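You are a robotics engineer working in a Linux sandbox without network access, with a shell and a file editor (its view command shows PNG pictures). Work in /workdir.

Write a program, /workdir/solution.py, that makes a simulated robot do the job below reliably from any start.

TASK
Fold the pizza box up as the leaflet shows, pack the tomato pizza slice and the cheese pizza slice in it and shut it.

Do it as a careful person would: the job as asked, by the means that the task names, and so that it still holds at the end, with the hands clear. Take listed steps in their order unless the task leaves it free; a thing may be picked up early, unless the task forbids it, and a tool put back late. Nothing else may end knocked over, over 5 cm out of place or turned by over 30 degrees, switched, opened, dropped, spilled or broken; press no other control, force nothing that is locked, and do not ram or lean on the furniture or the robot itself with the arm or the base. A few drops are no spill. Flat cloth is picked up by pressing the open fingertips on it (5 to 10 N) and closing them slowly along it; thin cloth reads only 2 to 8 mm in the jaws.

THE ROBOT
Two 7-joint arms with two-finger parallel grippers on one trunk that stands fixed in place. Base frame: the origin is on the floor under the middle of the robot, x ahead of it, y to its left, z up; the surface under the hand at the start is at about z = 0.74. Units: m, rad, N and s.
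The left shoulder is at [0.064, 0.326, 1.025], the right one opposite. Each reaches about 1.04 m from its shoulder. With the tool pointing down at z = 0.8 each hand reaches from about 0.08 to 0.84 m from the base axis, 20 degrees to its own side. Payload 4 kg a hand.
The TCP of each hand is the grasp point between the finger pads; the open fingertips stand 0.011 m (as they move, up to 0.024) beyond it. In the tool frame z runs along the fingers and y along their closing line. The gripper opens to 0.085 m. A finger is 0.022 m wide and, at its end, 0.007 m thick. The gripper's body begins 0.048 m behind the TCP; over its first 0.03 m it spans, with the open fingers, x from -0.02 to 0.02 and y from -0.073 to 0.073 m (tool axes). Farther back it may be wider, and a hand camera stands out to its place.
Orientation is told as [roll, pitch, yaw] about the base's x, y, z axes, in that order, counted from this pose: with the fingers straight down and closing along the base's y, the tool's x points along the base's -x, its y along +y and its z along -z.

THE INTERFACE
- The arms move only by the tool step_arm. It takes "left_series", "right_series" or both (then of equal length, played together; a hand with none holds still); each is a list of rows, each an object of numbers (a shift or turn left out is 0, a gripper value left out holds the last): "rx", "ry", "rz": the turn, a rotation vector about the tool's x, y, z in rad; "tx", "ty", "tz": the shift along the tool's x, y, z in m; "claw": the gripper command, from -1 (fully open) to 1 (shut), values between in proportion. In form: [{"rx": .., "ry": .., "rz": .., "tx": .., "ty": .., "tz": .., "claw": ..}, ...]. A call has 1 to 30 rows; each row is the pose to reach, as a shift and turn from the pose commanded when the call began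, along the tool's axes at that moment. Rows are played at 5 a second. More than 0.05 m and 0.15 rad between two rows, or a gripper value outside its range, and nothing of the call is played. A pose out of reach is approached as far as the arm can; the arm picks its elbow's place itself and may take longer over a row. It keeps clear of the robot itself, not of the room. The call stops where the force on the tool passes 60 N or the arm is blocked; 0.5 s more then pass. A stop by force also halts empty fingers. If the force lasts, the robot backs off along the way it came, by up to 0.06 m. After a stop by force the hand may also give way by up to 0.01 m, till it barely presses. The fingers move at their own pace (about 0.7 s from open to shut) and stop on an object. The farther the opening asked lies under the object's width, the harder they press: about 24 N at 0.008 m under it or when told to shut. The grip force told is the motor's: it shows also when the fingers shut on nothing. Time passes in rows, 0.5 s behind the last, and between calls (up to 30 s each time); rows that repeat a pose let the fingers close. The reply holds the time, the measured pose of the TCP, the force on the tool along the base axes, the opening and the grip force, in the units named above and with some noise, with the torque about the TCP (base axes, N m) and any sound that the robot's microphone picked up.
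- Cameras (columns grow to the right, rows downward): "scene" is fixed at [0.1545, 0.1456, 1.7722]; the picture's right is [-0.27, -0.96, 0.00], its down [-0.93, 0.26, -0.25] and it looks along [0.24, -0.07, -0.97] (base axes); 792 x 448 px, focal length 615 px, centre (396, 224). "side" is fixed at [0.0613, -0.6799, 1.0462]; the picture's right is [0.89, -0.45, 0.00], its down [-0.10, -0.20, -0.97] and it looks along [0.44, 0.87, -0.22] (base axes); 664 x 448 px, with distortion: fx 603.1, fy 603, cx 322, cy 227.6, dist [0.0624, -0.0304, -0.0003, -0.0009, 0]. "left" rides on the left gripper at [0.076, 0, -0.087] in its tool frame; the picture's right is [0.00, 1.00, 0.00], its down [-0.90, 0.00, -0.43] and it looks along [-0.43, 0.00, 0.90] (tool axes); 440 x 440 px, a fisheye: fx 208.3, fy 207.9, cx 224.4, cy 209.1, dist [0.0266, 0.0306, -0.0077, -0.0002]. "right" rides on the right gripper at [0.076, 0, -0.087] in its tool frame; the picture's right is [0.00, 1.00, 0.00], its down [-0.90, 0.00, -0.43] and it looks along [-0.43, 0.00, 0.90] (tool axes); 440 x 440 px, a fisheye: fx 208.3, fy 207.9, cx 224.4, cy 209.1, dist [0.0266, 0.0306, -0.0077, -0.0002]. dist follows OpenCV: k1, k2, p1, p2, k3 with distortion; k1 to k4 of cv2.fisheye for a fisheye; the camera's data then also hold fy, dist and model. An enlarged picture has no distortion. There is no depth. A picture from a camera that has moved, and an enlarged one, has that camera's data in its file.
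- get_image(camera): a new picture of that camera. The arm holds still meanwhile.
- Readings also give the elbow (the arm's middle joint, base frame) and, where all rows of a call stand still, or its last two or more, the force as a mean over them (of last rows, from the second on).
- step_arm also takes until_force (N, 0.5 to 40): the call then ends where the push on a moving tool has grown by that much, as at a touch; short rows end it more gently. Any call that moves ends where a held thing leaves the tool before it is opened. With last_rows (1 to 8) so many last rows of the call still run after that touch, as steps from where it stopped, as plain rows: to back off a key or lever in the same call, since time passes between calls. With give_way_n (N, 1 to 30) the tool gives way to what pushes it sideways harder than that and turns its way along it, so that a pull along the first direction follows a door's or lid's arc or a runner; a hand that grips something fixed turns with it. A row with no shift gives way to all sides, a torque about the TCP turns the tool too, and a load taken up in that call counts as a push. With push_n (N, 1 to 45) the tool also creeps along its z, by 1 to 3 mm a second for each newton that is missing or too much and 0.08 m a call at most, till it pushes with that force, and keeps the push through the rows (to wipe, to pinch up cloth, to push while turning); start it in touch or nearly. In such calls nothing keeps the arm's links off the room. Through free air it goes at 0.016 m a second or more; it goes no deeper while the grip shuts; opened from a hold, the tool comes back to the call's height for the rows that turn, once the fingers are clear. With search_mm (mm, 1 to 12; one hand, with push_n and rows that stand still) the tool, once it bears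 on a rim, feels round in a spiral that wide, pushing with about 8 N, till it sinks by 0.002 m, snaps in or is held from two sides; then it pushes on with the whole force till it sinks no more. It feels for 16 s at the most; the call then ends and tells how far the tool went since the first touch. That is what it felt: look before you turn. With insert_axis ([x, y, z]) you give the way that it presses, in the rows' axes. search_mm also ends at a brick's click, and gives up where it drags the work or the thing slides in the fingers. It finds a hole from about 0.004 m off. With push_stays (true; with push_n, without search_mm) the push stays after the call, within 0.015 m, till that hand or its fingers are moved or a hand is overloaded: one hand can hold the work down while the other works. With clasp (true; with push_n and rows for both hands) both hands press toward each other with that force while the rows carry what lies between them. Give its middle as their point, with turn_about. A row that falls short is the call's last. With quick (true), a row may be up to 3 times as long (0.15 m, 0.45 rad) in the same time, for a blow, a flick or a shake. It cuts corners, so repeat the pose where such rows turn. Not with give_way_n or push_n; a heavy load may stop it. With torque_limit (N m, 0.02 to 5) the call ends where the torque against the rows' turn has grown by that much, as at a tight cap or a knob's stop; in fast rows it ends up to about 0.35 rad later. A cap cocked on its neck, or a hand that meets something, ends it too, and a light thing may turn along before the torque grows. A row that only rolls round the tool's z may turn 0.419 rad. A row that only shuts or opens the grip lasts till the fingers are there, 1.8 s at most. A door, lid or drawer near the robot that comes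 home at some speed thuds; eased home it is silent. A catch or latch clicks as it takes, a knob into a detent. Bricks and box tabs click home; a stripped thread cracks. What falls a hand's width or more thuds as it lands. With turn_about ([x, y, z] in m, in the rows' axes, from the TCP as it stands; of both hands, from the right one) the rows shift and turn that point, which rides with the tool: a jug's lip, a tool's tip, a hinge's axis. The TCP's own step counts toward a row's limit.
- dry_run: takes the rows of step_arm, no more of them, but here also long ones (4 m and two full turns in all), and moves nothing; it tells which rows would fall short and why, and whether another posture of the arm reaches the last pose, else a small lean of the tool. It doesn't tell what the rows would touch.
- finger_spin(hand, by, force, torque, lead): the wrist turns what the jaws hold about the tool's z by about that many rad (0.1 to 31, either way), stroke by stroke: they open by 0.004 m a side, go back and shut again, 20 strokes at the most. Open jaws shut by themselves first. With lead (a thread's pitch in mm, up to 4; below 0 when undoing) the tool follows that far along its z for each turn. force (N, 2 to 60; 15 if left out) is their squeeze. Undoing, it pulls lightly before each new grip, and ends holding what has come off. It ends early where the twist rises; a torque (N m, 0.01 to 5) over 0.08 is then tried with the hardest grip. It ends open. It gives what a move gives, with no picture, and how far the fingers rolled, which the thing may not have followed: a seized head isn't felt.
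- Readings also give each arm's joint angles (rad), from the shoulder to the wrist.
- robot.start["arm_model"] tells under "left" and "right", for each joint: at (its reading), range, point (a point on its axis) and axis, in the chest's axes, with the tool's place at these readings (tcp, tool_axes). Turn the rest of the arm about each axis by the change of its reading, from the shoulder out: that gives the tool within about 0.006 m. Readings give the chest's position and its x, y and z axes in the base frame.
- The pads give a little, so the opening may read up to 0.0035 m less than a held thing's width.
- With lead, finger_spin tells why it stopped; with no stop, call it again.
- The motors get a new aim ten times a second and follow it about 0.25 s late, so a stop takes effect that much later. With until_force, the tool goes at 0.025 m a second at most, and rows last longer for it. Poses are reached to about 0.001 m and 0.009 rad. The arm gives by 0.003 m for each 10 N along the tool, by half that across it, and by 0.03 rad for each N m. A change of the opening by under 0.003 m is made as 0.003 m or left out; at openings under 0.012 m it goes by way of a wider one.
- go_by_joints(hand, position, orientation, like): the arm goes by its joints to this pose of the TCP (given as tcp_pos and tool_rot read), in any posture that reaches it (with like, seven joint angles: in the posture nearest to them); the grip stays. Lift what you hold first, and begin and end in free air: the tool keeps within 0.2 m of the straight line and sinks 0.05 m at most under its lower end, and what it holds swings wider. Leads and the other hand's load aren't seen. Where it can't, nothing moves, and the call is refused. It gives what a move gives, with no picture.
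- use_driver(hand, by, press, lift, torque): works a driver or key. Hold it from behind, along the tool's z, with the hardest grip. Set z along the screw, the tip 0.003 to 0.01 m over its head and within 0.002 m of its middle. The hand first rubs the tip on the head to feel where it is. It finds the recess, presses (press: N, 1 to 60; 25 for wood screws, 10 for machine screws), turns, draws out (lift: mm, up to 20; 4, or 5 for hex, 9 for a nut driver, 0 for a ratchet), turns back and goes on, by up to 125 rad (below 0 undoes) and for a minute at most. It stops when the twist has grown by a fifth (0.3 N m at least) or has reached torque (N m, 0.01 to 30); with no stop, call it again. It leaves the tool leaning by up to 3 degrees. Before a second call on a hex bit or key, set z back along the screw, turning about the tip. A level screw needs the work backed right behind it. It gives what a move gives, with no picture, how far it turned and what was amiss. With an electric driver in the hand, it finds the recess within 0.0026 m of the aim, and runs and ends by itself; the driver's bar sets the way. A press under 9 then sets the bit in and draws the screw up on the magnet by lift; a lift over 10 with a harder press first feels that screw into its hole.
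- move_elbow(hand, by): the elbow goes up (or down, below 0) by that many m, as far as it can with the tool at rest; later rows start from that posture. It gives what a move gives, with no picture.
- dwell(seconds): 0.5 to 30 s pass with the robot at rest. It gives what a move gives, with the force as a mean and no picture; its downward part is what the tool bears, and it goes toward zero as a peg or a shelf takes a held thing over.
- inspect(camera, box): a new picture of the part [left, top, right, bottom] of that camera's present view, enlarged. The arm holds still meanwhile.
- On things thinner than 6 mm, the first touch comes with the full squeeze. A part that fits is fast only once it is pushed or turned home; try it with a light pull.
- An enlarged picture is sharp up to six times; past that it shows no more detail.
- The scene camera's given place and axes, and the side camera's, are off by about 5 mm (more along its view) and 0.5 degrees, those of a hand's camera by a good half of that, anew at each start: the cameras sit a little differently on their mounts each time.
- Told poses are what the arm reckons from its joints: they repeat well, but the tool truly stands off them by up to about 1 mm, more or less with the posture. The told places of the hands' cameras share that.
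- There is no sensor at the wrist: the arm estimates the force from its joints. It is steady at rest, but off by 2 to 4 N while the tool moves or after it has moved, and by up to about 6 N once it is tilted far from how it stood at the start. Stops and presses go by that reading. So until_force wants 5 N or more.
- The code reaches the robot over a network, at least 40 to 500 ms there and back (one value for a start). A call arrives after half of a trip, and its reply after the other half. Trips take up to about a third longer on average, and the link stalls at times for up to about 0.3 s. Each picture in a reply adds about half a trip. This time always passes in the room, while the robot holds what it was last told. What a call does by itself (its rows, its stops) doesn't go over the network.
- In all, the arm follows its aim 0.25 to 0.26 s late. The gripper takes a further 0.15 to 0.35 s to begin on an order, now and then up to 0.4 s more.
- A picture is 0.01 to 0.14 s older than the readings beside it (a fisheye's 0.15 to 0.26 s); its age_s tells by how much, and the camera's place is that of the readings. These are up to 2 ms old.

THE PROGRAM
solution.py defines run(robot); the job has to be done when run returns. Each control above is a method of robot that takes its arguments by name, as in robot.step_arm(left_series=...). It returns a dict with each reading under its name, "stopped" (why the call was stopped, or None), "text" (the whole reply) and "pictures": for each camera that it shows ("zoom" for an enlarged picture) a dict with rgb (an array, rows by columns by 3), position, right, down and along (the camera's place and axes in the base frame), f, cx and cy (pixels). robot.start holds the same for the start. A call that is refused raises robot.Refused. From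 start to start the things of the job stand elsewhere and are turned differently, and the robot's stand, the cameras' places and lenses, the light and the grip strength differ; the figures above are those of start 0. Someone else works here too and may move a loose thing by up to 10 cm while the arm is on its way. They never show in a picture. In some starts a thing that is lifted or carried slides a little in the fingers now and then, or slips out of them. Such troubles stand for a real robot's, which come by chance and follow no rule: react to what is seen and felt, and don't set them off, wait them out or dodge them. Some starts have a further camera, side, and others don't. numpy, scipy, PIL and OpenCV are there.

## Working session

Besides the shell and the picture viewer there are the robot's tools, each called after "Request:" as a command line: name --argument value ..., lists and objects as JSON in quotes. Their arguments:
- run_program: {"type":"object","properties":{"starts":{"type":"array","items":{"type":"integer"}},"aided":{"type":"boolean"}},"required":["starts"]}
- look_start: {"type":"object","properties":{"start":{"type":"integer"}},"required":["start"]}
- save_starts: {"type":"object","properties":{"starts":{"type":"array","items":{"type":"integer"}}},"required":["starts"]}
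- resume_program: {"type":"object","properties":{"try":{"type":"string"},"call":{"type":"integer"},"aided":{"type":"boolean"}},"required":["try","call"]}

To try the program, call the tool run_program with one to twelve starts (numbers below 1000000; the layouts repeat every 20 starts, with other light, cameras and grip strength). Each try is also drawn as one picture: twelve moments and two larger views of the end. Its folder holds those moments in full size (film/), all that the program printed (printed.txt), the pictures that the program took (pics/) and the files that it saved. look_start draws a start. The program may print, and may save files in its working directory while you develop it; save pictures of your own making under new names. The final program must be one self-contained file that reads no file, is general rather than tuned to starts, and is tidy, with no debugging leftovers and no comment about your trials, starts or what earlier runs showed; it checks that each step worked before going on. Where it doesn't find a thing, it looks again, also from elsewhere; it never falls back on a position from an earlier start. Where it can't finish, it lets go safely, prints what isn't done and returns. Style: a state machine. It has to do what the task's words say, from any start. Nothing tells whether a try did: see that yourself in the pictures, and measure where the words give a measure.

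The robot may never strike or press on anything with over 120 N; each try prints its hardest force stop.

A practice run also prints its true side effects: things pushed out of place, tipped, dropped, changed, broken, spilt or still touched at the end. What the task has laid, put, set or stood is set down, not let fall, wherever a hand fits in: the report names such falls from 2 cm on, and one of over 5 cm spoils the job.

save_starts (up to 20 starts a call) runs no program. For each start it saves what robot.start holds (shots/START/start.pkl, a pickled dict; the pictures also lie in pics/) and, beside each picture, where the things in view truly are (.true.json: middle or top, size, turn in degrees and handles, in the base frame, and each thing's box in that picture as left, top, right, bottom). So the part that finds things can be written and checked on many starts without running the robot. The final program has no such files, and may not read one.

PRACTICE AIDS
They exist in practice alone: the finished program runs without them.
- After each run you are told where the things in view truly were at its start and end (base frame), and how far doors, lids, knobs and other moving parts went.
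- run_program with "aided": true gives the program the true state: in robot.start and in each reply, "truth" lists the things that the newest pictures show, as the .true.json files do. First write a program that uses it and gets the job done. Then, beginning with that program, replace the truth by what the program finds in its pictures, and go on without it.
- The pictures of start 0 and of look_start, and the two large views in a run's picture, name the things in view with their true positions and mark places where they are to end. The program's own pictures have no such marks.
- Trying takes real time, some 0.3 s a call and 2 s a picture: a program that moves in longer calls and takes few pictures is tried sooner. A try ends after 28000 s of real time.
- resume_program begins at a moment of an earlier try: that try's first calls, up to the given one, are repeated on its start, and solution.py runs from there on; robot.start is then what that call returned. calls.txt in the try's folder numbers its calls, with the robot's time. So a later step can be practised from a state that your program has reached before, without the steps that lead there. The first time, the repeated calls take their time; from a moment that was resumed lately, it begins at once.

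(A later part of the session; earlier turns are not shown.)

```bash
cd /workdir; cat p/2_sight.py
```

```text
# ---------------------------------------------------------------- the box

CARD = 3.0
Panel = namedtuple('Panel', 'parent outward hinge outline')


def across(half):
    """An outline made of a half and its mirror image."""
    return half + [(-x, y) for x, y in reversed(half)]


def blank():
    """The panels of the flat blank, parents first; each folds up about a crease at `hinge` along `outward`.

    The base counts as a panel that tips up off the table about its back crease.
    """
    panels = {
        'base': Panel('table', -Y, -86.5, across([(81.5, -86.5), (81.5, 86.5)])),
        'front wall': Panel('base', -Y, 86.5, across([(82.7, -86.5), (82.7, -134.6)])),
        'wall top': Panel('front wall', -Y, 134.6, across([(82.7, -134.6), (82.7, -141.2)])),
        'inner wall': Panel('wall top', -Y, 141.2, across([(78.5, -141.2), (75.5, -186.7), (62, -186.7),
                                                            (60, -189.7), (30, -189.7), (28, -186.7)])),
        'back wall': Panel('base', Y, 86.5, across([(81.5, 86.5), (81.5, 134.6)])),
        'lid': Panel('back wall', Y, 134.6, across([(77.2, 134.6), (77.2, 298)])),
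        'flap': Panel('lid', Y, 298, across([(72, 298), (60, 337.6)])),
    }
    for name, sign in (('far', 1), ('near', -1)):
        def side(*corners):
            return [(sign * x, y) for x, y in corners]
        panels[f'{name} side'] = Panel('base', sign * X, 81.5, side(
            (81.5, -83.2), (129.5, -83.2), (129.5, 83.2), (81.5, 83.2)))
        panels[f'{name} front ear'] = Panel(f'{name} side', -Y, 83.2, side(
            (84.5, -83.2), (84.5, -142.6), (117.7, -142.6), (127.8, -122.6), (127.8, -83.2)))
        panels[f'{name} back ear'] = Panel(f'{name} side', Y, 83.2, side(
            (84.5, 83.2), (84.5, 139.1), (117.5, 139.1), (127.8, 118.3), (127.8, 83.2)))
        panels[f'{name} wing'] = Panel('lid', sign * X, 77.2, side(
            (77.2, 140), (99, 154), (117, 185), (117, 276.3), (77.2, 291.3)))
    return panels


PANELS = blank()
NAMES = list(PANELS)


def rim_samples(spacing=6.0):
    """Points round both faces of every panel, each with its panel's number and the direction of its edge."""
    samples = []
    for number, panel in enumerate(PANELS.values()):
        corners = np.array([(x, y, 0.0) for x, y in panel.outline])
        for start, end in zip(corners, np.roll(corners, -1, axis=0)):
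            count = int(np.ceil(np.linalg.norm(end - start) / spacing))
            for step in range(count):
                for face in (0, CARD):
                    point = start + (end - start) * step / count + Z * face
                    samples.append((number, point, unit(end - start), step > 0))
    return map(np.array, zip(*samples))


OWNER, RIM, TANGENT, OFF_CORNER = rim_samples()


class Box(Frame):
    """Where the box stands and how far each of its creases is folded."""

    def __init__(self, x, y, yaw, folds=None):
        super().__init__(x, y, yaw)
        self.pose = np.array([x, y, yaw], float)
        self.folds = dict.fromkeys(NAMES, 0.0) | (folds or {})

    def folded(self, folds):
        return Box(*self.pose, self.folds | folds)

    def stances(self):
        """The ways in which the box can rest: on its base or, with the lid sprung halfway up, on that lid."""
        sprung = self.folds['back wall']
        return [self.folded({'base': angle}) for angle in ((0, sprung) if 15 < sprung < 50 else (0,))]

    def placements(self):
        """For each panel the turn and shift that take it from the flat blank to where it is in the room."""
        placed = {'table': (self.axes, self.origin)}
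        for name, angle in self.folds.items():
            panel = PANELS[name]
            turn = spin(np.cross(panel.outward, Z), angle)
            crease = panel.outward * panel.hinge + Z * CARD / 2
            outer_turn, outer_shift = placed[panel.parent]
            placed[name] = outer_turn @ turn, outer_turn @ (crease - turn @ crease) + outer_shift
        return [np.array(parts[1:]) for parts in zip(*placed.values())]

    def rim(self, nudge=0.0):
        turns, shifts = self.placements()
        return np.einsum('nij,nj->ni', turns[OWNER], RIM + TANGENT * nudge) + shifts[OWNER]


# ---------------------------------------------------------------- seeing

class View:
    """A picture and its camera; `mount` is the camera's shift and turn off its told place."""

    def __init__(self, picture, mount):
        self.picture, self.mount = picture, mount
        self.position = np.array(picture['position']) * 1000
        self.axes = np.column_stack([picture[key] for key in ('right', 'down', 'along')])
        self.rgb = cv2.GaussianBlur(np.asarray(picture['rgb'], np.float32), (0, 0), 0.7)

    def project(self, points):
        picture = self.picture
        local = ((points - self.position - self.mount[6:]) @ self.axes - self.mount[:3]) @ spin(self.mount[3:6], 1)
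        flat = local[..., :2] / np.maximum(local[..., 2:], 1.0)
        if picture.get('model') == 'fisheye':
            radius = np.linalg.norm(flat, axis=-1, keepdims=True) + 1e-9
            angle = np.arctan(radius)
            flat = flat / radius * angle * np.polyval([*picture['dist'][::-1], 1], angle ** 2)
        return flat * [picture['f'], picture.get('fy', picture['f'])] + [picture['cx'], picture['cy']]

    def colours(self, pixels):
        pixels = pixels.astype(np.float32)
        return cv2.remap(self.rgb, pixels[..., 0], pixels[..., 1], cv2.INTER_LINEAR)


def tan(rgb):
    """How yellow a colour is, whatever its brightness: about 0.2 for card and 0 for the table."""
    return (rgb[..., 1] - rgb[..., 2]) / (rgb[..., 1] + rgb[..., 2] + 10)


def outline(view, box, zoom=3):
    """The rim samples that lie on the box's outline in a view, their pixels and the outward normals there."""
    pixels = view.project(box.rim())
    height, width = view.rgb.shape[:2]
    mask = np.zeros((height * zoom, width * zoom), np.uint8)
    for number in range(len(NAMES)):
        bottom, top = (np.round(pixels[OWNER == number][face::2] * zoom).astype(np.int32) for face in (0, 1))
        for face in (bottom, top, np.vstack([bottom, bottom[:1], top[:1], top[::-1]])):
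            cv2.fillPoly(mask, [face], 1)

    def covered(places):
        return ndimage.map_coordinates(mask, places.T[::-1] * zoom, order=0, cval=1) > 0

    along = view.project(box.rim(1.0)) - pixels
    length = np.linalg.norm(along, axis=1, keepdims=True) + 1e-9
    normals = along[:, ::-1] * [1, -1] / length
    normals[covered(pixels + normals * 2)] *= -1
    free = OFF_CORNER & covered(pixels - normals * 2)
    for gap in (0.6, 2, 4):
        free &= ~covered(pixels + normals * gap)
    return np.flatnonzero(free), pixels[free], normals[free]


def card_edges(view, pixels, normals, reach):
    """How far along its normal each pixel is from where card ends, and whether such an edge was seen at all."""
    steps = np.arange(-reach - 2, reach + 2.1, 0.5)
    colours = view.colours(pixels[:, None] + normals[:, None] * steps[:, None])
    yellow, brightness = colours[..., 1] - colours[..., 2], colours[..., 1]
    drop = (yellow[:, 2:-6] - yellow[:, 6:-2]) / (brightness[:, :-8] + 10)
    clean = ((tan(colours[:, :-8]) > 0.09) & (tan(colours[:, 8:]) < 0.6 * tan(colours[:, :-8]))
             & (brightness[:, 8:] > 0.45 * brightness[:, :-8]))
    best = np.argmax(drop * clean * (1 - 0.4 * np.abs(steps[4:-4]) / reach), axis=1)
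    near = np.clip(best[:, None] + np.arange(-3, 4), 0, drop.shape[1] - 1)
    weights = np.maximum(np.take_along_axis(yellow[:, 2:-6] - yellow[:, 6:-2], near, 1), 1e-3) ** 2
    rows = np.arange(len(best))
    return np.average(steps[4:-4][near], axis=1, weights=weights), clean[rows, best] & (drop[rows, best] > 0.07)


def fit(box, views, slack=None, mounts=(), reaches=(14, 10, 7, 5, 3, 3)):
    """Fit the box's outline to the card's edges in the views.

    The folds named in `slack` may change by about so many degrees, and the given camera mounts are fitted too.
    Gives the box and the share of its outline that lies on an edge.
    """
    slack = slack or {}
    expected = np.concatenate([box.pose, [box.folds[name] for name in slack], *mounts])
    spread = np.concatenate([[50, 50, 20], list(slack.values()), np.tile([3, 3, 6, 0.3, 0.3, 0.3, 0.5, 0.5, 0.5], len(mounts))])

    def build(values):
        for mount, new in zip(mounts, values[3 + len(slack):].reshape(-1, 9)):
            mount[:] = new
        return Box(*values[:3], box.folds | dict(zip(slack, values[3:])))

    values = expected.copy()
    for reach in reaches:
        found, total = [], 0
        for view in views:
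            samples, pixels, normals = outline(view, build(values))
            if len(samples):
                offsets, seen = card_edges(view, pixels, normals, reach)
                found.append((view, samples[seen], (pixels + normals * offsets[:, None])[seen], normals[seen]))
                total += len(samples)

        def misses(values):
            rim = build(values).rim()
            return np.concatenate([np.sum((view.project(rim[samples]) - edges) * normals, axis=1)
                                   for view, samples, edges, normals in found] + [[]])

        first = misses(values)
        slopes = np.column_stack([(misses(values + step) - first) / 0.01 for step in np.eye(len(values)) * 0.01])
        change = np.zeros(len(values))
        for scale in np.linspace(reach / 2, reach / 5, 5):
            weighted = slopes.T / (1 + ((first + slopes @ change) / scale) ** 2) / 2
            change = -np.linalg.solve(weighted @ slopes + np.diag(spread ** -2.0),
                                      weighted @ first + (values - expected) / spread ** 2)
        values = values + change
    share = np.sum(np.abs(misses(values)) < 1.2) / max(total, 1)
    return build(values), share


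def measure(box, views, guesses=()):
    """Fit the box as it is thought to be folded and as in each guess; gives the fit that suits the views best."""
    slack = {name: 25 if 'ear' in name.split() else 5 for name, angle in box.folds.items() if angle}
    fits = [fit(box.folded(guess), views, slack | dict.fromkeys(guess, 25)) for guess in ({}, *guesses)]
    return max(fits, key=lambda pair: pair[1] - any(pair[0].folds[name] < -20 for guess in guesses for name in guess))


def ear_angle(views, box, name):
    """The angle at which an ear's free edges show best; a folded ear is darker than the card behind it."""
    own = (OWNER == NAMES.index(name)) & OFF_CORNER & (np.abs(RIM[:, 0]) > 90) & (np.abs(RIM[:, 1]) > 90)
    angles, contrasts = np.arange(-60, 130, 2), []
    for angle in angles:
        guess = box.folded({name: angle})
        edge, middle = guess.rim()[own], guess.rim()[OWNER == NAMES.index(name)].mean(axis=0)
        contrast = 0
        for view in views:
            pixels = view.project(edge)
            normals = (view.project(guess.rim(1.0)[own]) - pixels)[:, ::-1] * [1, -1]
            normals *= np.sign(np.sum(normals * (pixels - view.project(middle)), axis=1, keepdims=True))
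            normals *= 2 / (np.linalg.norm(normals, axis=1, keepdims=True) + 1e-9)
            inner, outer = view.colours(np.stack([pixels - normals, pixels + normals]))
            step = np.log((outer[:, 2] + 10) / (inner[:, 2] + 10))
            contrast += np.mean(np.clip(step, -0.3, 0.3) * (tan(inner) > 0.1))
        contrasts.append(contrast)
    return angles[np.argmax(contrasts)]


class Plan:
    """A level patch of the room as a view shows it, resampled on a square grid."""

    def __init__(self, view, low, high, cell, z=TABLE):
        self.view, self.low, self.cell, self.z = view, np.array(low, float), cell, z
        x, y = np.meshgrid(*(np.arange(a, b, cell) for a, b in zip(low, high)))
        self.rgb = view.colours(view.project(np.stack([x, y, np.full_like(x, z)], axis=-1)))

    def cells(self, points):
        """Where points appear on the grid, as columns and rows."""
        rays = points - self.view.position
        seen = self.view.position + rays * ((self.z - self.view.position[2]) / rays[..., 2:])
        return (seen[..., :2] - self.low) / self.cell

    def shadow(self, box):
        """The cells that the box covers."""
        mask = np.zeros(self.rgb.shape[:2], np.uint8)
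        cells = np.round(self.cells(box.rim())).astype(np.int32)
        for number in range(len(NAMES)):
            cv2.fillConvexPoly(mask, cv2.convexHull(cells[OWNER == number]), 1)
        return mask


def ringed(mask, ring):
    """A pattern that takes the mean in a ring round a mask from the mean in the mask."""
    around = cv2.dilate(mask, cv2.getStructuringElement(cv2.MORPH_ELLIPSE, (2 * ring + 1,) * 2)) - mask
    return (mask / mask.sum() - around / around.sum()).astype(np.float32)


def search_box(view, box):
    """Look all over the table for a box that is folded like the given one."""
    plan = Plan(view, (0, -500), (900, 900), 4.0)
    score = np.interp(tan(plan.rgb), [0.08, 0.14, 0.34, 0.42], [0, 1, 1, 0]).astype(np.float32)
    found = []
    for yaw in range(-60, 61, 4):
        pattern = ringed(plan.shadow(Box(*box.origin[:2], yaw, box.folds)), 4)
        left, top, width, height = cv2.boundingRect(np.uint8(pattern != 0))
        merits = cv2.matchTemplate(score, pattern[top:top + height, left:left + width], cv2.TM_CCORR)
        _, merit, _, place = cv2.minMaxLoc(merits)
        found.append((merit, Box(*(box.origin[:2] + np.subtract(place, (left, top)) * plan.cell), yaw, box.folds)))
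    return max(found, key=lambda pair: pair[0])[1]


Slice = namedtuple('Slice', 'frame merit redness')
SLICE = np.array([52.0, 125.0, 18.0])
BOARD = 8.0


def match_slices(plan, score, least):
    """The places where a slice fits a score best and is bright in red and mottled, none overlapping a better one."""
    size = int(170 / plan.cell)
    corners = np.array([(1, 1, 0), (1, -1, 0), (-1, -1, 0), (-1, 1, 0)]) * SLICE / 2
    matches = []
    for yaw in range(-110, 70, 3):
        mask = np.zeros((size, size), np.uint8)
        shape = (corners @ spin(Z, yaw).T)[:, :2] / plan.cell + (size - 1) / 2
        cv2.fillConvexPoly(mask, np.round(shape * 16).astype(np.int32), 1, shift=4)
        pattern = ringed(mask, int(8 / plan.cell))
        merits = cv2.matchTemplate(score.astype(np.float32), pattern, cv2.TM_CCORR)
        for row, column in np.argwhere((merits == ndimage.maximum_filter(merits, 15)) & (merits > least)):
            patch = plan.rgb[row:row + size, column:column + size] + 10
            red, green, blue = patch[ndimage.binary_erosion(mask, iterations=int(6 / plan.cell))].T
            if np.median(red) > 0.88 * np.median(patch[pattern < 0, 0]) and np.std(np.log(red / blue)) > 0.04:
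                middle = plan.low + (np.array([column, row]) + (size - 1) / 2) * plan.cell
                redness = np.mean(np.log(red * blue / green ** 2))
                matches.append(Slice(Frame(*middle, yaw), merits[row, column], redness))
    slices = []
    for match in sorted(matches, key=lambda match: -match.merit):
        if all(np.any(np.abs(other.frame.local(match.frame.origin)) > SLICE * 0.8) for other in slices):
            slices.append(match)
    return slices


def loose_slices(view, box, middle, reach, cell):
    """The slices that lie outside the box within reach of a place: they are warmer in colour than their ground."""
    plan = Plan(view, np.subtract(middle, reach), np.add(middle, reach), cell, TABLE + BOARD + SLICE[2] * 0.6)
    red, _, blue = np.moveaxis(plan.rgb + 10, -1, 0)
    warmth = np.log(red / blue)
    pale = np.percentile(warmth[red > np.percentile(red, 60)], 25)
    return match_slices(plan, np.interp(warmth - pale, [0.1, 0.3], [0, 1]) * (1 - plan.shadow(box)), 0.6)


def packed_slices(view, box):
    """The slices that lie in the tray: they are brighter than its floor."""
    plan = Plan(view, box.origin[:2] - 150, box.origin[:2] + 150, 1.5, TABLE + CARD + SLICE[2] * 0.8)
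    slices = match_slices(plan, np.log(plan.rgb[..., 0] + 10), 0.3)
    return [found for found in slices if np.abs(box.local(found.frame.origin)[:2]).max() < 65]


class Room:
    """The free table round the box, as the overhead camera shows it."""

    def __init__(self, view, box):
        self.plan = plan = Plan(view, (100, -400), (800, 800), 2.0)
        own = cv2.dilate(plan.shadow(box), np.ones((7, 7), np.uint8)) > 0
        shade = cv2.GaussianBlur(np.log(plan.rgb + 20), (0, 0), 1.0)
        edges = (np.hypot(*np.gradient(shade, axis=(0, 1))).max(axis=-1) > 0.018) & ~own
        labels = ndimage.label(edges)[0]
        taken = edges & (np.bincount(labels.ravel())[labels] > 40)

        # The table's near edge is the last place where it gets brighter all along its length.
        rise = np.ma.masked_array(np.roll(shade, -3, 1) - np.roll(shade, 3, 1), np.dstack([own] * 3) | (plan.rgb == 0))
        brinks = np.ma.median(rise[:, :110, 2], axis=0).filled(0) > 0.25
        brink = max(np.flatnonzero(brinks).max(initial=0) - 3, 0)
        taken[:, :brink] = True

        # Food lies on a white board, which can be lost in the glare of the table.
        food = ndimage.binary_opening((plan.rgb[..., 0] > 1.45 * plan.rgb[..., 2]) & ~own, iterations=8)
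        food[:, :brink + 10] = False
        taken |= ndimage.distance_transform_edt(~food) * plan.cell < 14
        self.clearance = ndimage.distance_transform_edt(~taken) * plan.cell

    def crowding(self, poses, footprint, margin):
        """For each pose (x, y, yaw), how badly the points of a footprint crowd other things."""
        x, y, yaw = np.moveaxis(poses[..., None], -2, 0)
        places = np.stack([y + sin(yaw) * footprint[:, 0] + cos(yaw) * footprint[:, 1] - self.plan.low[1],
                           x + cos(yaw) * footprint[:, 0] - sin(yaw) * footprint[:, 1] - self.plan.low[0]])
        gaps = ndimage.map_coordinates(self.clearance, places / self.plan.cell, order=1)
        return np.sum(np.maximum(1 - gaps / margin, 0) ** 2, axis=-1)

    def cost(self, pose, footprint, awkwardness):
        return self.crowding(pose, footprint, 14) + awkwardness(Frame(*pose))

    def best_place(self, footprint, awkwardness):
        """The pose at which a footprint has room and the arms reach well."""
        poses = np.stack(np.meshgrid(np.arange(370, 500, 5.0), np.arange(40, 280, 5.0), np.arange(-14, 15, 2.0)),
                         axis=-1).reshape(-1, 3)
        return min(poses, key=lambda pose: self.cost(pose, footprint, awkwardness))

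    def best_way(self, start, goal, footprint):
        """Poses that take a footprint from a start to a goal with the least crowding."""
        swerves = np.stack(np.meshgrid(*[np.arange(-45, 46, 15.0)] * 2, np.arange(-9, 10, 4.5)), axis=-1).reshape(-1, 3)
        parts = np.linspace(0, 1, 13)[1:, None]
        ways = start + (goal - start) * parts + swerves[:, None] * 4 * parts * (1 - parts)
        costs = self.crowding(ways, footprint, 10).sum(axis=1) + np.sum((swerves / [30, 30, 6]) ** 2, axis=1)
        return ways[np.argmin(costs)]


def footprint(*corners):
    """Points round a polygon."""
    corners = np.array(corners, float)
    return np.vstack([np.linspace(start, end, int(np.linalg.norm(end - start) / 8) + 1, endpoint=False)
                      for start, end in zip(corners, np.roll(corners, -1, axis=0))])
```

```bash
cd /workdir; sed -n 1,290p p/3_job.py
```

```text
# ---------------------------------------------------------------- the job

LID_HALF = [(129, 120), (117, 185), (117, 277), (60, 338)]
BLANK = footprint(*across([(76, -190), (129, -135)] + LID_HALF))
TRAY = footprint(*across([(84, -88), (84, 140), (117, 185), (117, 277), (60, 338)]))

# The table that the card and the fingers need while the tray and then the lid are folded.
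TRAY_WORK = footprint((20, -206), (76, -190), (129, -135), (166, -70), (166, 80), *LID_HALF, (-60, 338), (-117, 277),
                      (-117, 185), (-129, 120), (-152, 70), (-152, -80), (-129, -135), (-76, -190), (-20, -206))
LID_WORK = footprint((90, -116), (120, -80), (120, 170), (155, 185), (155, 285), (60, 338), (20, 357), (-20, 357),
                     (-60, 338), (-117, 277), (-140, 230), (-140, 180), (-90, 130), (-90, -116))
LEFT_SHOULDER, RIGHT_SHOULDER = np.array([64, 326]), np.array([64, -326])


def tray_awkwardness(frame):
    """The left wrist must not come too near its shoulder at the near back ear."""
    cramped = max(252 - np.linalg.norm(frame.world((-106, 119, 0))[:2] - LEFT_SHOULDER), 0)
    return (cramped / 4) ** 2 + np.sum((np.r_[frame.origin[:2] - (425, 160), frame.yaw] / (70, 90, 14)) ** 2)


def lid_awkwardness(frame):
    """The right wrist must reach the near wing."""
    stretched = max(np.linalg.norm(frame.world((-130, 205, 0))[:2] - RIGHT_SHOULDER) - 690, 0)
    return (stretched / 10) ** 2 + np.sum((np.r_[frame.origin[:2] - (415, 115), frame.yaw] / (70, 90, 14)) ** 2)


def on_front_wall(frame, turn, opening=0, lift=0):
    """The fingers astride the front wall of a tray that is tipped so far over its back crease."""
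    crease, tilt = 86.5 * Y, spin(X, -turn)
    return frame.tips(crease + tilt @ ((40, -83.2, 25 + lift) - crease), tilt @ tool(0), opening)


LEFT_UP, RIGHT_UP = tool(90), tool(-90)
PARKED = {'left': ROBOT.tips((340, 560, 320), LEFT_UP, 85), 'right': ROBOT.tips((380, -400, 320), RIGHT_UP, 85)}
POSTURES = {'left': (-1.65, 0.65, -1.55, 1.75, -2.5, -1.4, 1.55), 'right': (-1.2, 0.55, -1.55, 1.75, -2.6, -1.4, 1.1)}
FRONT = ('front wall', 'wall top', 'inner wall')
FINGER_END = 9.5
GRASP = 7.0
CARRY = 82.0


class Job:
    """The robot, what it knows of the box, and the things it can do to it."""

    def __init__(self, robot):
        self.rig = Rig(robot)
        self.left, self.right = self.rig.hands
        self.mounts = {camera: np.zeros(9) for camera in ('left', 'right', 'scene')}
        self.box = Box(420, 150, 0)
        self.views = []
        self.room = None
        self.calibrated = self.upset = self.top_is_flat = False
        self.drags = 0

    # ------------------------------------------------------------ looking

    def view(self, camera):
        return View(self.rig.robot.get_image(camera=camera)['pictures'][camera], self.mounts[camera])

    def rise(self, height):
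        """Both hands go straight up till their fingertips are at least so high."""
        self.rig.move({hand: [shifted(hand.aim, Z * max(TABLE + height + 24 - hand.aim.point[2], 0))]
                       for hand in self.rig.hands})

    def park(self, by_joints=False):
        """Move both arms out of the overhead camera's view; by the joints, they also take up their working postures."""
        self.rise(320)
        if by_joints:
            for hand in self.rig.hands:
                self.rig.swing(hand, PARKED[hand.name], POSTURES[hand.name])
        self.rig.move({hand: [PARKED[hand.name]] for hand in self.rig.hands}, rest=1)

    def survey(self, by_joints=False):
        """Find the box and the free table round it anew in a picture from overhead, and return that picture."""
        self.park(by_joints)
        overhead = self.view('scene')
        self.box, _ = fit(search_box(overhead, self.box), [overhead], reaches=(8, 5, 3, 3))
        self.room = Room(overhead, self.box)
        return overhead

    def hover(self):
        """Both hands go to where their cameras see all of the box."""
        frame = Frame(max(self.box.pose[0], 410), self.box.pose[1], np.clip(self.box.yaw, -14, 14))
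        self.rise(200)
        self.rig.move({self.left: [frame.tips((0, 155 if self.box.folds['back wall'] else 100, 200), LEFT_UP, 85)],
                       self.right: [frame.tips((0, -100, 200), RIGHT_UP, 85)]}, rest=1)

    def look(self, guesses=()):
        """Measure the box from above; if it is not where it was, search for it from overhead."""
        expected = self.box.pose
        for _ in range(3):
            self.hover()
            self.views = [self.view('left'), self.view('right')]
            box, share = max((measure(box, self.views, guesses) for box in self.box.stances()), key=lambda pair: pair[1])
            if share > 0.62:
                self.box = box.folded(dict.fromkeys(FRONT, 90)) if box.folds['front wall'] > 80 else box
                self.upset = box.folds['base'] > 10 or np.abs(box.pose - expected).max() > 15
                return
            self.survey()
        raise Trouble('the box cannot be made out')

    def glance(self, hand):
        """Make sure from close by that the box still is where it was measured."""
        box, share = measure(self.box, [self.view(hand.name)])
        if share < 0.3 or np.abs(box.pose - self.box.pose).max() > 8:
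            raise Trouble('the box has been moved')

    def calibrate(self):
        """Learn how the cameras sit on their mounts from views of the flat blank with the hands turned."""
        views = [self.survey(by_joints=True)]
        frame = Frame(*np.clip(self.box.pose[:2], (410, 100), (440, 160)), 0)
        for left, right in (((0, 260, 90), (0, 0, -90)), ((60, 130, 180), (-60, -130, 0)), ((0, 30, 90), (0, -170, -90)),
                            ((-30, 130, 0), (60, -130, 180)), ((0, 100, 90), (0, -100, -90))):
            self.rig.move({hand: [frame.tips((x, y, 200), tool(camera), 85)]
                           for hand, (x, y, camera) in ((self.left, left), (self.right, right))}, rest=1)
            views += [self.view('left'), self.view('right')]
        self.box, share = fit(self.box, views, mounts=list(self.mounts.values()))
        self.calibrated = share > 0.75
        if not self.calibrated:
            for mount in self.mounts.values():
                mount[:] = 0

    # ------------------------------------------------------------ holding and moving the box

    def press(self, hand, aim, force):
        """Lower fingertips that stand just over their aim till they press on it with about that force."""
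        free = hand.read('wrist_force')[2]
        trial = force / 3
        hand.go(shifted(aim, -Z * trial), step=5, rest=2)
        felt = abs(hand.read('wrist_force')[2] - free)
        hand.go(shifted(aim, -Z * trial * np.clip(force / max(felt, 1), 1, 2)), step=5)

    def hold(self, hand, x, y, axes, opening=0, force=30):
        """Press a flat part of the box down on the table."""
        hand.go(self.box.tips((x, y, 75), axes, opening), rest=1)
        self.glance(hand)
        if hand.go(self.box.tips((x, y, 10), axes, opening), until_force=12):
            raise Trouble('something is in the way of the holding hand')
        self.press(hand, self.box.tips((x, y, CARD), axes, opening), force)

    def is_tray(self):
        return self.rig.clicks >= 2

    def needs(self):
        return (LID_WORK, lid_awkwardness) if self.is_tray() else (TRAY_WORK, tray_awkwardness)

    def has_room(self):
        """Whether the box stands flat and nearly as well as it can; less is asked each time that it has been slid."""
        now, best = (self.room.cost(pose, *self.needs()) for pose in (self.box.pose, self.room.best_place(*self.needs())))
        return self.box.folds['base'] < 10 and now < best + 1.5 * 2 ** max(self.drags - 1, 0)

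    def make_room(self):
        """Slide the box to where there is room for what is still to be done to it."""
        self.park()
        self.room = Room(self.view('scene'), self.box)
        way = self.room.best_way(self.box.pose, self.room.best_place(*self.needs()), TRAY if self.is_tray() else BLANK)
        (self.slide_tray if self.is_tray() else self.drag_blank)([Box(*pose, self.box.folds | {'base': 0}) for pose in way])

    def drag_blank(self, way):
        """Slide the blank along a way under the fingertips of both hands."""
        spots = {self.left: (40, 200, LEFT_UP), self.right: (0, -50, RIGHT_UP)}
        self.rig.move({hand: [self.box.tips((x, y, 130), axes, 0)] for hand, (x, y, axes) in spots.items()})
        for hand, spot in spots.items():
            self.hold(hand, *spot, force=12)
        self.rig.move({hand: [self.box.transfer(hand.aim, box) for box in way] for hand in spots}, step=12, turn=3, rest=2)
        self.rig.move({hand: [shifted(hand.aim, hand.give * (-1, -1, 0))] for hand in spots}, rest=2)
        self.rig.move({hand: [shifted(hand.aim, hand.give * (1, 1, 0) + Z * 15)] for hand in spots}, step=8)
        self.box = way[-1]
        self.drags += 1
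        self.survey()

    def take_tray(self):
        """Pinch the front wall with the left hand."""
        hand, turn = self.left, self.box.folds['base']
        self.right.go(PARKED['right'])
        hand.go(on_front_wall(self.box, turn, 35, 175))
        hand.go(on_front_wall(self.box, turn, 35, 50), rest=1)
        self.glance(hand)
        if hand.go(on_front_wall(self.box, turn, 35), until_force=12):
            raise Trouble('the fingers missed the front wall')
        hand.grip(0)

    def holds_tray(self):
        return self.left.opening > 5

    def tip_tray(self, start, end):
        turns = np.linspace(start, end, int(abs(end - start) / 6) + 2)[1:]
        self.left.go(*[on_front_wall(self.box, turn) for turn in turns], rest=2, held=self.holds_tray)

    def leave_tray(self):
        self.left.grip(35)
        self.left.go(on_front_wall(self.box, 0, 35, 75), self.box.tips((40, 60, 200), tool(45), 35))

    def slide_tray(self, way):
        """Set the tray flat if it has reared up, and slide it along a way."""
        self.take_tray()
        self.tip_tray(self.box.folds['base'], 0)
        self.left.go(*[on_front_wall(box, 0) for box in way], step=15, turn=3, rest=1, held=self.holds_tray)
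        self.box = way[-1]
        self.leave_tray()

    # ------------------------------------------------------------ folding

    def fold_up(self, hand, camera, name, lift_at, push_at, angle, lean_y=0):
        """Fold a flat panel by the inner face of one finger: lift its edge off the table, then push it over.

        `lift_at` and `push_at` are places along the crease; the panel is pushed to `angle` and then springs back.
        """
        panel = PANELS[name]
        out, along = panel.outward, np.abs(np.cross(panel.outward, Z))
        width = max(np.array(panel.outline) @ out[:2]) - panel.hinge

        def finger(place, reach, z, lean=0):
            axes = tool(camera, 6 * out[0], 6 * out[1] + lean)
            return self.box.pad(along * place + out * (panel.hinge + reach) + Z * z, axes, 50, out)

        def arc(turn, radius=None):
            radius = radius or width - 8 - min(turn, 90) / 30
            return finger(push_at, radius * cos(turn) + 1.5 * sin(turn),
                          radius * sin(turn) + (3 if turn > 120 else 1.8), lean_y)

        begin = max(self.box.folds[name] - 35, 0)
        if self.box.folds[name] < 15:
            hand.go(finger(lift_at, width + 6, 75))
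            self.lift_edge(hand, lambda reach, z: finger(lift_at, reach, z), width, out, 48)
        else:
            hand.go(shifted(arc(begin, width + 6), Z * 70))
        hand.go(shifted(arc(begin, width + 6), Z * 11))
        hand.go(arc(begin, width + 5), arc(begin), step=5)
        hand.go(*map(arc, np.linspace(begin + 7, angle, 28)), rest=2)
        self.rig.dwell(12)
        hand.go(*map(arc, np.linspace(angle, min(85, angle - 40), 6)[1:]), finger(push_at, 12, 75, lean_y))

    def lift_edge(self, hand, finger, width, out, angle, *onward):
        """Wedge a finger against the edge of a flat panel and lever it up; a raised panel pushes the finger back."""
        # A pressing arm also pushes away from the robot, so the holding hand draws back against a push that way.
        brace = self.box.axes @ X * min(out[0], 0) * 10
        if brace.any():
            self.left.go(shifted(self.left.aim, brace), step=4)
        for _ in range(3):
            hand.go(finger(width + 6, 8))
            free = hand.read('wrist_force')
            hand.go(finger(width + 5, -1.8), finger(width - 14.5, -1.8), step=4)
            felt = (hand.read('wrist_force') - free) @ self.box.axes @ out
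            reach = width - 14.5 * np.clip(17 / max(felt, 1), 1, 1.4)
            hand.go(finger(reach, -1.8), *[finger((reach + 1) * cos(turn), (width - 3) * sin(turn) - 2)
                                           for turn in range(4, angle + 1, 4)], *onward, rest=2)
            pushed_back = hand.give @ self.box.axes @ out
            hand.go(finger(width + 6, width * sin(angle) + 2))
            if pushed_back > 1.8:
                break
        else:
            raise Trouble('the edge of a panel did not come off the table')
        if brace.any():
            self.left.go(shifted(self.left.aim, -brace), step=4)

    def fold_side(self, side):
        sign = 1 if side == 'far' else -1
        hand, holder = self.rig.hands[::sign]
        self.rig.move({hand: [self.box.tips((sign * 110, sign * 100, 130), tool(sign * 90), 50)],
                       holder: [self.box.tips((sign * -40, sign * -50, 130), tool(sign * -90), 0)]})
        self.hold(holder, sign * -40, sign * -50, tool(sign * -90))
        self.fold_up(hand, sign * 90, f'{side} side', sign * -50, sign * 60, 165)
        self.box = self.box.folded({f'{side} side': 90, f'{side} front ear': -30, f'{side} back ear': -30})

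    def open_ears(self, end):
        """The sides whose ear at this end is not folded in."""
        ears = {side: f'{side} {end} ear' for side in ('near', 'far')}
        return [side for side, ear in ears.items() if min(self.box.folds[ear], ear_angle(self.views, self.box, ear)) < 70]

    def fold_ears(self, end):
        sign, sides = 1 if end == 'back' else -1, self.open_ears(end)
        hand, holder = self.rig.hands[::sign]
        self.rig.move({hand: [self.box.tips((0, sign * 120, 130), tool(sign * 90), 55)],
                       holder: [self.box.tips((0, sign * -59, 130), tool(sign * -90), 60)]})
        self.hold(holder, 0, sign * -59, tool(sign * -90), 60, force=22)
        for side in sides:
            self.fold_ear(hand, 1 if side == 'far' else -1, sign)
            self.box = self.box.folded({f'{side} {end} ear': 87})

    def fold_ear(self, hand, sign_x, sign_y, pinch=28):
        """Sweep an ear round its corner, then pinch it toward its side wall so that it stays there."""
        def finger(inward, beyond, z, opening, lean=0):
            point = (sign_x * (81.5 - inward), sign_y * (94.2 + beyond), z)
            return self.box.pad(point, tool(sign_y * 90, lean * sign_x), opening, sign_x * X)

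        hand.go(finger(-32, 25, 75, 55, 4))
        hand.go(finger(-32, 25, 8, 55, 4), step=20)
```

```bash
cd /workdir; sed -n 290,570p p/3_job.py; cat p/4_states.py
```

```text
        hand.go(finger(-32, 25, 8, 55, 4), step=20)
        hand.go(*[finger(*place, 8, 45, 4) for place in ((-10, 25), (25, 25), (38, 15), (42, -2))], step=8, rest=1)
        hand.go(finger(42, 38, 8, 45, 4), finger(42, 38, 68, 45, 4), finger(-10, 45, 68, 45), finger(-10, 45, 15, 45),
                step=20)
        hand.go(finger(-10, -8, 15, 45), finger(-1, -9, 15, 40), finger(-1, -36, 15, 40), step=8)
        hand.go(*[finger(-1, -36, 15, opening) for opening in np.linspace(40, pinch, 4)], rest=4)
        self.rig.dwell(8)
        hand.go(finger(-1, -36, 15, 40), rest=2)
        hand.go(finger(-1, -9, 15, 40), finger(-6, 12, 15, 44), finger(-6, 12, 75, 44), step=12)

    def raise_front(self):
        """Lift the flat front panels off the table and stand them up."""
        def finger(reach, z):
            return self.box.pad((0, -86.5 - reach, z), tool(180, 0, -6), 50, -Y)

        hand = self.right
        hand.go(finger(106, 75))
        self.lift_edge(hand, lambda reach, z: finger(52 + reach, z), 48.5, -Y, 36, finger(77, 28), finger(74, 31))
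        hand.go(finger(106, 12), finger(105, 1), finger(93, 1), step=5)
        hand.go(*[finger(90 * cos(turn), 90 * sin(turn) - 12) for turn in np.linspace(12, 58, 16)],
                *[finger(79 * cos(turn), 79 * sin(turn) + 1.5) for turn in np.linspace(58, 104, 16)])

    def inner_finger(self, y, z, opening=50):
        """The right hand astride the front wall, placed by the finger that is inside the tray."""
        return self.box.pad((-30, y, z), tool(180, -8), opening, Y)

    def roll_front(self):
        """Push the standing front panels over the ears with the back of a finger."""
        hand, finger = self.right, self.inner_finger
        hand.go(finger(-130, 115), finger(-180, 115), finger(-180, 78), step=20)
        hand.go(*[finger(*place) for place in ((-135, 78), (-100, 88), (-72, 88), (-57, 76), (-51, 62), (-50, 48),
                                               (-52, 36, 42))], step=6)

    def regain_front(self):
        """Push front panels that have sprung back into an arch up again, with one finger outside and one on top."""
        def outer(y, z, lean):
            return self.box.pad((-30, y, z), tool(180, -8, lean), 42, -Y)

        self.right.go(outer(-175, 100, -35), outer(-175, 30, -35), step=20)
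        self.right.go(outer(-120, 30, -35), outer(-89, 38, -30), outer(-89, 36, 0), step=5, turn=3)

    def pinch_front(self):
        """Come down past the inner wall's lower edge and draw that toward the front wall; tell whether it came."""
        hand, finger = self.right, self.inner_finger
        hand.go(finger(-54, 24, 36), finger(-54, 0, 36), step=4, rest=1)
        if hand.give[2] > 7:
            return False
        for place in ((-55, 5, 35), (-61, 5, 28), (-69, 5, 20), (-83.2, 5, 0)):
            hand.go(finger(*place), step=4, rest=3)
        return hand.opening < 30

    def press_top(self, x, y, z, axes):
        """Press the shut left fingers on the front wall's top, and give the height at which they come to rest."""
        hand = self.left
        hand.go(self.box.tips((x, y, 61), axes, 0), step=10)
        # The arm drifts toward the wall's outside as it presses, so it aims farther in.
        hand.go(self.box.tips((x, y, 56), axes, 0), self.box.tips((x, y + 3.8, z), axes, 0), step=3, rest=2)
        return z + hand.give[2]

    def seat_tabs(self):
        """Press on the wall's top: the pinch sets the inner wall's tabs over their slots, and eased, lets them drop in."""
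        left, right, axes = self.left, self.right, tool(0, 15)
        left.go(shifted(left.aim, Z * 20), shifted(left.aim, Z * 115), self.box.tips((55, -40, 100), axes, 0),
                self.box.tips((55, -80, 80), axes, 0))
        for z in (37, 35, 33, 33):
            right.go(self.inner_finger(-83.2, 5, 0), rest=4)
            ridge = self.box.local(right.point)[1] + 2.2
            self.press_top(55, ridge, z, axes)
            right.go(self.inner_finger(-75.5, 5, 13), rest=4)
            if self.is_tray():
                break
        left.go(self.box.tips((55, ridge, 56), axes, 0), self.box.tips((55, ridge, 100), axes, 0), step=10)
        right.go(self.inner_finger(-68, 6, 30), rest=4)

    def press_front(self):
        """Press the top of the standing front wall down flat, which drives the tabs right home."""
        def over(z):
            return self.box.tips((0, -81, z), tool(0), 0)

        self.right.go(PARKED['right'])
        self.left.go(over(130), over(100), rest=1)
        self.glance(self.left)
        self.left.go(over(75))
        self.top_is_flat = 47 < self.press_top(0, -81, 33, tool(0)) < 52
        self.left.go(over(56), over(100), step=10)
        self.left.go(self.box.tips((30, 60, 200), tool(45), 0))

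    def fold_front(self):
        left, right, box = self.left, self.right, self.box
        if box.folds['front wall'] > 80:
            return self.press_front()
        clear = box.tips((-100, -150, 130), tool(180), 50)
        self.rig.move({right: [clear], left: [box.tips((0, 68, 130), tool(0, 0, 12), 0)]})
        self.hold(left, 0, 68, tool(0, 0, 12), force=32)
        if box.folds['front wall'] < 30:
            self.raise_front()
        if box.folds['front wall'] < 30 or box.folds['wall top'] + box.folds['inner wall'] < 70:
            self.roll_front()
        else:
            self.regain_front()
        if self.pinch_front():
            self.seat_tabs()
        right.go(self.inner_finger(-50, 20, 80), rest=3)
        right.go(self.inner_finger(-50, 100, 80), clear, step=15)
        self.rise(85)
        left.go(box.tips((30, 100, 160), tool(0), 0))
        if self.is_tray():
            self.box = box.folded(dict.fromkeys(FRONT, 90))

    def fold_back(self):
        """Tip the tray over its back crease, so that the table folds the back wall up."""
        self.take_tray()
        self.tip_tray(0, 85)
        self.rig.dwell(3)
        self.tip_tray(85, 0)
        self.box = self.box.folded({'back wall': 30})
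        self.leave_tray()

    def hold_lid(self, hand, x, y, axes):
        """Press the sprung lid flat on the table; gives the way by which to let it up again."""
        def on_lid(turn):
            return self.box.tips((x, 86.5 + (y - 86.5) * cos(turn), CARD + (y - 86.5) * sin(turn)), axes, 0)

        way = [on_lid(turn) for turn in np.linspace(55, 3, 14)]
        hand.go(shifted(way[0], Z * (hand.aim.point[2] - way[0].point[2])), way[0], rest=1)
        self.glance(hand)
        hand.go(*way)
        self.press(hand, on_lid(0), 30)
        return [on_lid(0), *way[::-1]]

    def fold_lid_panel(self, name):
        """Fold a wing or the flap while the other hand holds the lid down."""
        left, right, box = self.left, self.right, self.box
        hand, holder, wait, spot, stroke = {
            'far wing': (left, right, (140, 260, 90), (-50, 205, tool(-90, 0, -15)), (90, name, 205, 264, 170)),
            'near wing': (right, left, (-130, 60, -90), (32, 235, tool(90, 0, 18)), (-90, name, 208, 200, 167, -14)),
            'flap': (left, right, (0, 345, 0), (0, 170, tool(-90, 0, -15)), (0, name, 0, 0, 112)),
        }[name]
        aside = box.tips((*wait[:2], 220), tool(wait[2]), 50)
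        if holder is left:
            left.go(box.tips((32, 200, 210), LEFT_UP, 0))
        hand.go(aside)
        way_up = self.hold_lid(holder, *spot)
        self.fold_up(hand, *stroke)
        hand.go(shifted(hand.aim, Z * 50), aside)
        holder.go(*way_up)
        self.rise(200)
        self.box = box.folded({name: 60 if name == 'flap' else 95})
        if holder is right:
            right.go(box.tips((0, -100, 200), RIGHT_UP, 85))

    # ------------------------------------------------------------ packing

    def packed(self):
        return packed_slices(self.views[1], self.box)

    def find_slice(self, wanted):
        """Look for the slices that are still wanted, from overhead and then from over the table; tomato comes first."""
        self.park()
        slices = loose_slices(self.view('scene'), self.box, (470, -30), 330, 3.0)
        for x, y in ((420, -100), (520, -100), (420, -220)):
            if not slices:
                self.right.go(ROBOT.tips((x, y, 220), RIGHT_UP, 85), rest=1)
                slices = loose_slices(self.view('right'), self.box, (x, y), 260, 2.0)
        if not slices:
            raise Trouble('no slice is to be seen')
        return max(slices[:wanted], key=lambda found: found.redness).frame

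    def hover_over_slice(self, frame):
        """Bring the open right hand right over a slice, following it if it has been moved."""
        self.right.go(frame.tips((0, 0, 200), RIGHT_UP, 85))
        for height in (130, 70, 70, 70):
            self.right.go(frame.tips((0, 0, height), RIGHT_UP, 85), rest=2)
            slices = loose_slices(self.view('right'), self.box, frame.origin[:2], 190, 1.5)
            if not slices:
                break
            aimed, frame = frame, min((found.frame for found in slices),
                                      key=lambda other: np.linalg.norm(other.origin - frame.origin))
            if np.linalg.norm(aimed.origin - frame.origin) < 12 and abs(aimed.yaw - frame.yaw) < 20 and height == 70:
                return frame
        raise Trouble('the slice is no longer where it was seen')

    def grasp_slice(self, frame):
        """Take a slice across its width, well above its bottom and gently enough not to dent it."""
        hand = self.right
        hand.go(frame.tips((0, 0, 40), RIGHT_UP, 70), rest=1)
        if hand.go(frame.tips((0, 0, BOARD + GRASP), RIGHT_UP, 70), until_force=7, step=4):
            raise Trouble('a finger came down on something beside the slice')
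        for opening in (56, 50.5, 46.8, 43.5):
            hand.go(frame.tips((0, 0, BOARD + GRASP), RIGHT_UP, opening), rest=4)
            if opening < 48 and hand.read('gripper_force') > 0.9:
                return
        raise Trouble('the fingers found no slice between them')

    def holds_slice(self):
        return self.right.read('gripper_force') > 0.55

    def carry_slice(self, frame, x=0, y=0):
        """Lift the slice just clear of the tray's walls and take it over a place."""
        hand = self.right
        over = frame.tips((x, y, CARRY), RIGHT_UP, hand.aim.opening)
        hand.go(shifted(hand.aim, Z * (over.point[2] - hand.aim.point[2])), step=15, held=self.holds_slice)
        hand.go(over, step=20, rest=1, held=self.holds_slice)

    def set_slice_down(self, ground):
        """Lower the slice on to a ground at that height and let go of it."""
        hand = self.right
        down = shifted(hand.aim, Z * (ground + GRASP + 0.5 - CARRY))
        hand.go(shifted(down, Z * 15), step=12, held=self.holds_slice)
        hand.go(down, step=4, rest=2)
        hand.go(down._replace(opening=55), rest=4)
        hand.go(shifted(hand.aim, Z * 70), step=15)

    def pack_slice(self):
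        packed = self.packed()
        x = -35 if packed and self.box.local(packed[0].frame.origin)[0] > 0 else 35
        frame = self.hover_over_slice(self.find_slice(2 - len(packed)))
        self.left.go(self.box.tips((0, 155, 200), LEFT_UP, 85))
        self.grasp_slice(frame)
        self.carry_slice(self.box, x, 2)
        try:
            self.glance(self.left)
        except Trouble:
            self.carry_slice(frame)
            self.set_slice_down(BOARD)
            raise
        self.set_slice_down(CARD)

    # ------------------------------------------------------------ shutting

    def fingers(self, point, axes):
        """The half open fingers with the middle of their rounded ends at a point."""
        return self.box.tips(point + axes[:, 2] * FINGER_END, axes, 40)

    def behind_lid(self, elevation, reach=145, gap=0):
        """The left fingers against the lid's outside when it has swung so far; a low lid is pushed by its edge."""
        axes = tool(90, 0, np.interp(elevation, [95, 140], [25, 0]))
        wall = min(90, 0.9 * elevation + 3)
        hinge = np.array([0, 86.5 + 48.1 * cos(wall), 1.5 + 48.1 * sin(wall)])
        along, outward = spin(X, elevation) @ Y, spin(X, elevation) @ -Z
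        if elevation < 65:
            return self.fingers(hinge + along * 163 + outward * 1.5 + axes @ (11, 0, 16) + Y * gap, axes)
        return self.fingers(hinge + along * reach + outward * (1.5 + FINGER_END), axes)

    def shut(self):
        """Swing the lid over with the left hand while the right one steadies the box and then tucks the flap in."""
        left, right, box = self.left, self.right, self.box
        steadying, tucking = tool(-90, 0, -40), tool(-90, 0, -15)
        start = self.behind_lid(20, gap=20)
        self.rig.move({left: [shifted(start, Z * 120)], right: [self.fingers((0, -110, 120), steadying)]})
        right.go(self.fingers((0, -84, 70), steadying), rest=1)
        self.glance(right)
        self.press(right, self.fingers((0, -83, 51 + FINGER_END), steadying), 15)
        left.go(start)
        left.go(*map(self.behind_lid, np.linspace(20, 130, 30)))
        left.go(*map(self.behind_lid, np.linspace(131, 142, 12), np.linspace(137, 50, 12)))
        right.go(self.fingers((0, -83, 68), steadying), step=5)
        right.go(self.fingers((0, -130, 80), tucking))
        left.go(*[self.behind_lid(elevation, 50) for elevation in np.linspace(145, 159, 6)], rest=2)
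        right.go(*[self.fingers((0, y, z), tucking) for y, z in ((-112, 72), (-100, 68), (-90, 64), (-82, 63))], step=5)
        for elevation, y in ((162, -82.5), (165, -83.5), (168, -85), (171, -87)):
            self.rig.move({left: [self.behind_lid(elevation, 50)], right: [self.fingers((0, y, 63), tucking)]}, rest=2)
        right.go(self.fingers((0, -125, 70), tucking), step=10)
        left.go(self.behind_lid(182, 50), step=2, rest=2)
        self.rig.move({left: [box.tips((0, 38, 110), LEFT_UP, 40)], right: [box.tips((0, -200, 150), RIGHT_UP, 85)]})
        left.go(box.tips((0, -50, 110), LEFT_UP, 40), box.tips((0, -50, 70), LEFT_UP, 40))
        left.go(box.tips((0, -50, 50.5), LEFT_UP, 40), step=3, rest=2)
        self.rig.dwell(10)
        left.go(box.tips((0, -50, 130), LEFT_UP, 40), step=10)
        self.box = box.folded(dict.fromkeys(('back wall', 'lid', 'flap', 'far wing', 'near wing'), 90))

    def let_go(self):
        """Open the fingers a little, so that they hold nothing, and lift the hands clear."""
        self.rig.move({hand: [Aim(hand.point, hand.axes, min(hand.opening + 12, 85))] for hand in self.rig.hands}, rest=4)
        self.rise(200)


# ---------------------------------------------------------------- the state machine

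class State(Enum):
    FIND = 'finding the blank'
    PLACE = 'sliding the box to where there is room'
    FAR_SIDE = 'folding up the far side wall'
    NEAR_SIDE = 'folding up the near side wall'
    FRONT_EARS = 'folding in the front ears'
    BACK_EARS = 'folding in the back ears'
    FRONT = 'rolling the front wall over and locking it'
    TOP = "pressing the front wall's top down flat"
    BACK = 'folding up the back wall'
    FAR_WING = "folding the lid's far wing"
    NEAR_WING = "folding the lid's near wing"
    FLAP = "folding the lid's flap"
    PACK = 'packing the two slices'
    SHUT = 'shutting the lid'


ORDER = (State.FIND, State.PLACE, State.FAR_SIDE, State.NEAR_SIDE, State.FRONT_EARS, State.BACK_EARS, State.FRONT,
         State.TOP, State.PLACE, State.BACK, State.FAR_WING, State.NEAR_WING, State.FLAP, State.PACK, State.SHUT)
Step = namedtuple('Step', 'act done guesses tries', defaults=((), 4))


def steps(job):
    """For each state its action, the check that it has worked and the ways in which the box may then be folded."""
    def fold(act, name, least):
        return Step(act, lambda: job.box.folds[name] > least, [{name: angle} for angle in (0, 40, 75, 110)])

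    return {
        State.FIND: Step(job.calibrate, lambda: job.calibrated),
        State.PLACE: Step(job.make_room, job.has_room, tries=9),
        State.FAR_SIDE: fold(lambda: job.fold_side('far'), 'far side', 82),
        State.NEAR_SIDE: fold(lambda: job.fold_side('near'), 'near side', 82),
        State.FRONT_EARS: Step(lambda: job.fold_ears('front'), lambda: not job.open_ears('front')),
        State.BACK_EARS: Step(lambda: job.fold_ears('back'), lambda: not job.open_ears('back')),
        State.FRONT: Step(job.fold_front, lambda: job.box.folds['front wall'] > 80 and job.is_tray(),
                          [dict.fromkeys(FRONT, angle) for angle in (0, 30, 55, 90)]),
        State.TOP: Step(job.press_front, lambda: job.top_is_flat),
        State.BACK: Step(job.fold_back, lambda: job.box.folds['back wall'] > 20, [{'back wall': 0}, {'back wall': 30}]),
        State.FAR_WING: fold(lambda: job.fold_lid_panel('far wing'), 'far wing', 90),
        State.NEAR_WING: fold(lambda: job.fold_lid_panel('near wing'), 'near wing', 90),
        State.FLAP: fold(lambda: job.fold_lid_panel('flap'), 'flap', 45),
        State.PACK: Step(job.pack_slice, lambda: len(job.packed()) >= 2, tries=6),
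        State.SHUT: Step(job.shut, lambda: job.box.folds['lid'] > 84,
                         [{'back wall': 90, 'lid': 90}, {'back wall': 60, 'lid': 50}, {'back wall': 30, 'lid': 0}]),
    }


def attempt(job, state, step):
    """Act once and look at what has come of it."""
    try:
        step.act()
    except Trouble as trouble:
        print(f'Trouble while {state.value}: {trouble}')
        job.let_go()
    if job.calibrated:
        job.look(step.guesses)


def run(robot):
    job = Job(robot)
    table, waiting, tries = steps(job), list(ORDER), Counter()
    try:
        while waiting:
            state, step = waiting[0], table[waiting[0]]
            if step.done():
                waiting.pop(0)
            elif job.upset and state is not State.PLACE:
                job.upset = False
                waiting.insert(0, State.PLACE)
            elif tries[state] < step.tries:
                tries[state] += 1
                attempt(job, state, step)
            else:
                raise Trouble(f'{state.value} did not work in {step.tries} tries')
        job.park()
        print('The box is folded, packed and shut.')
    except Trouble as trouble:
        print(f'Giving up: {trouble}. Not done: ' + '; '.join(state.value for state in waiting) + '.')
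        with suppress(Trouble):
            job.let_go()
```

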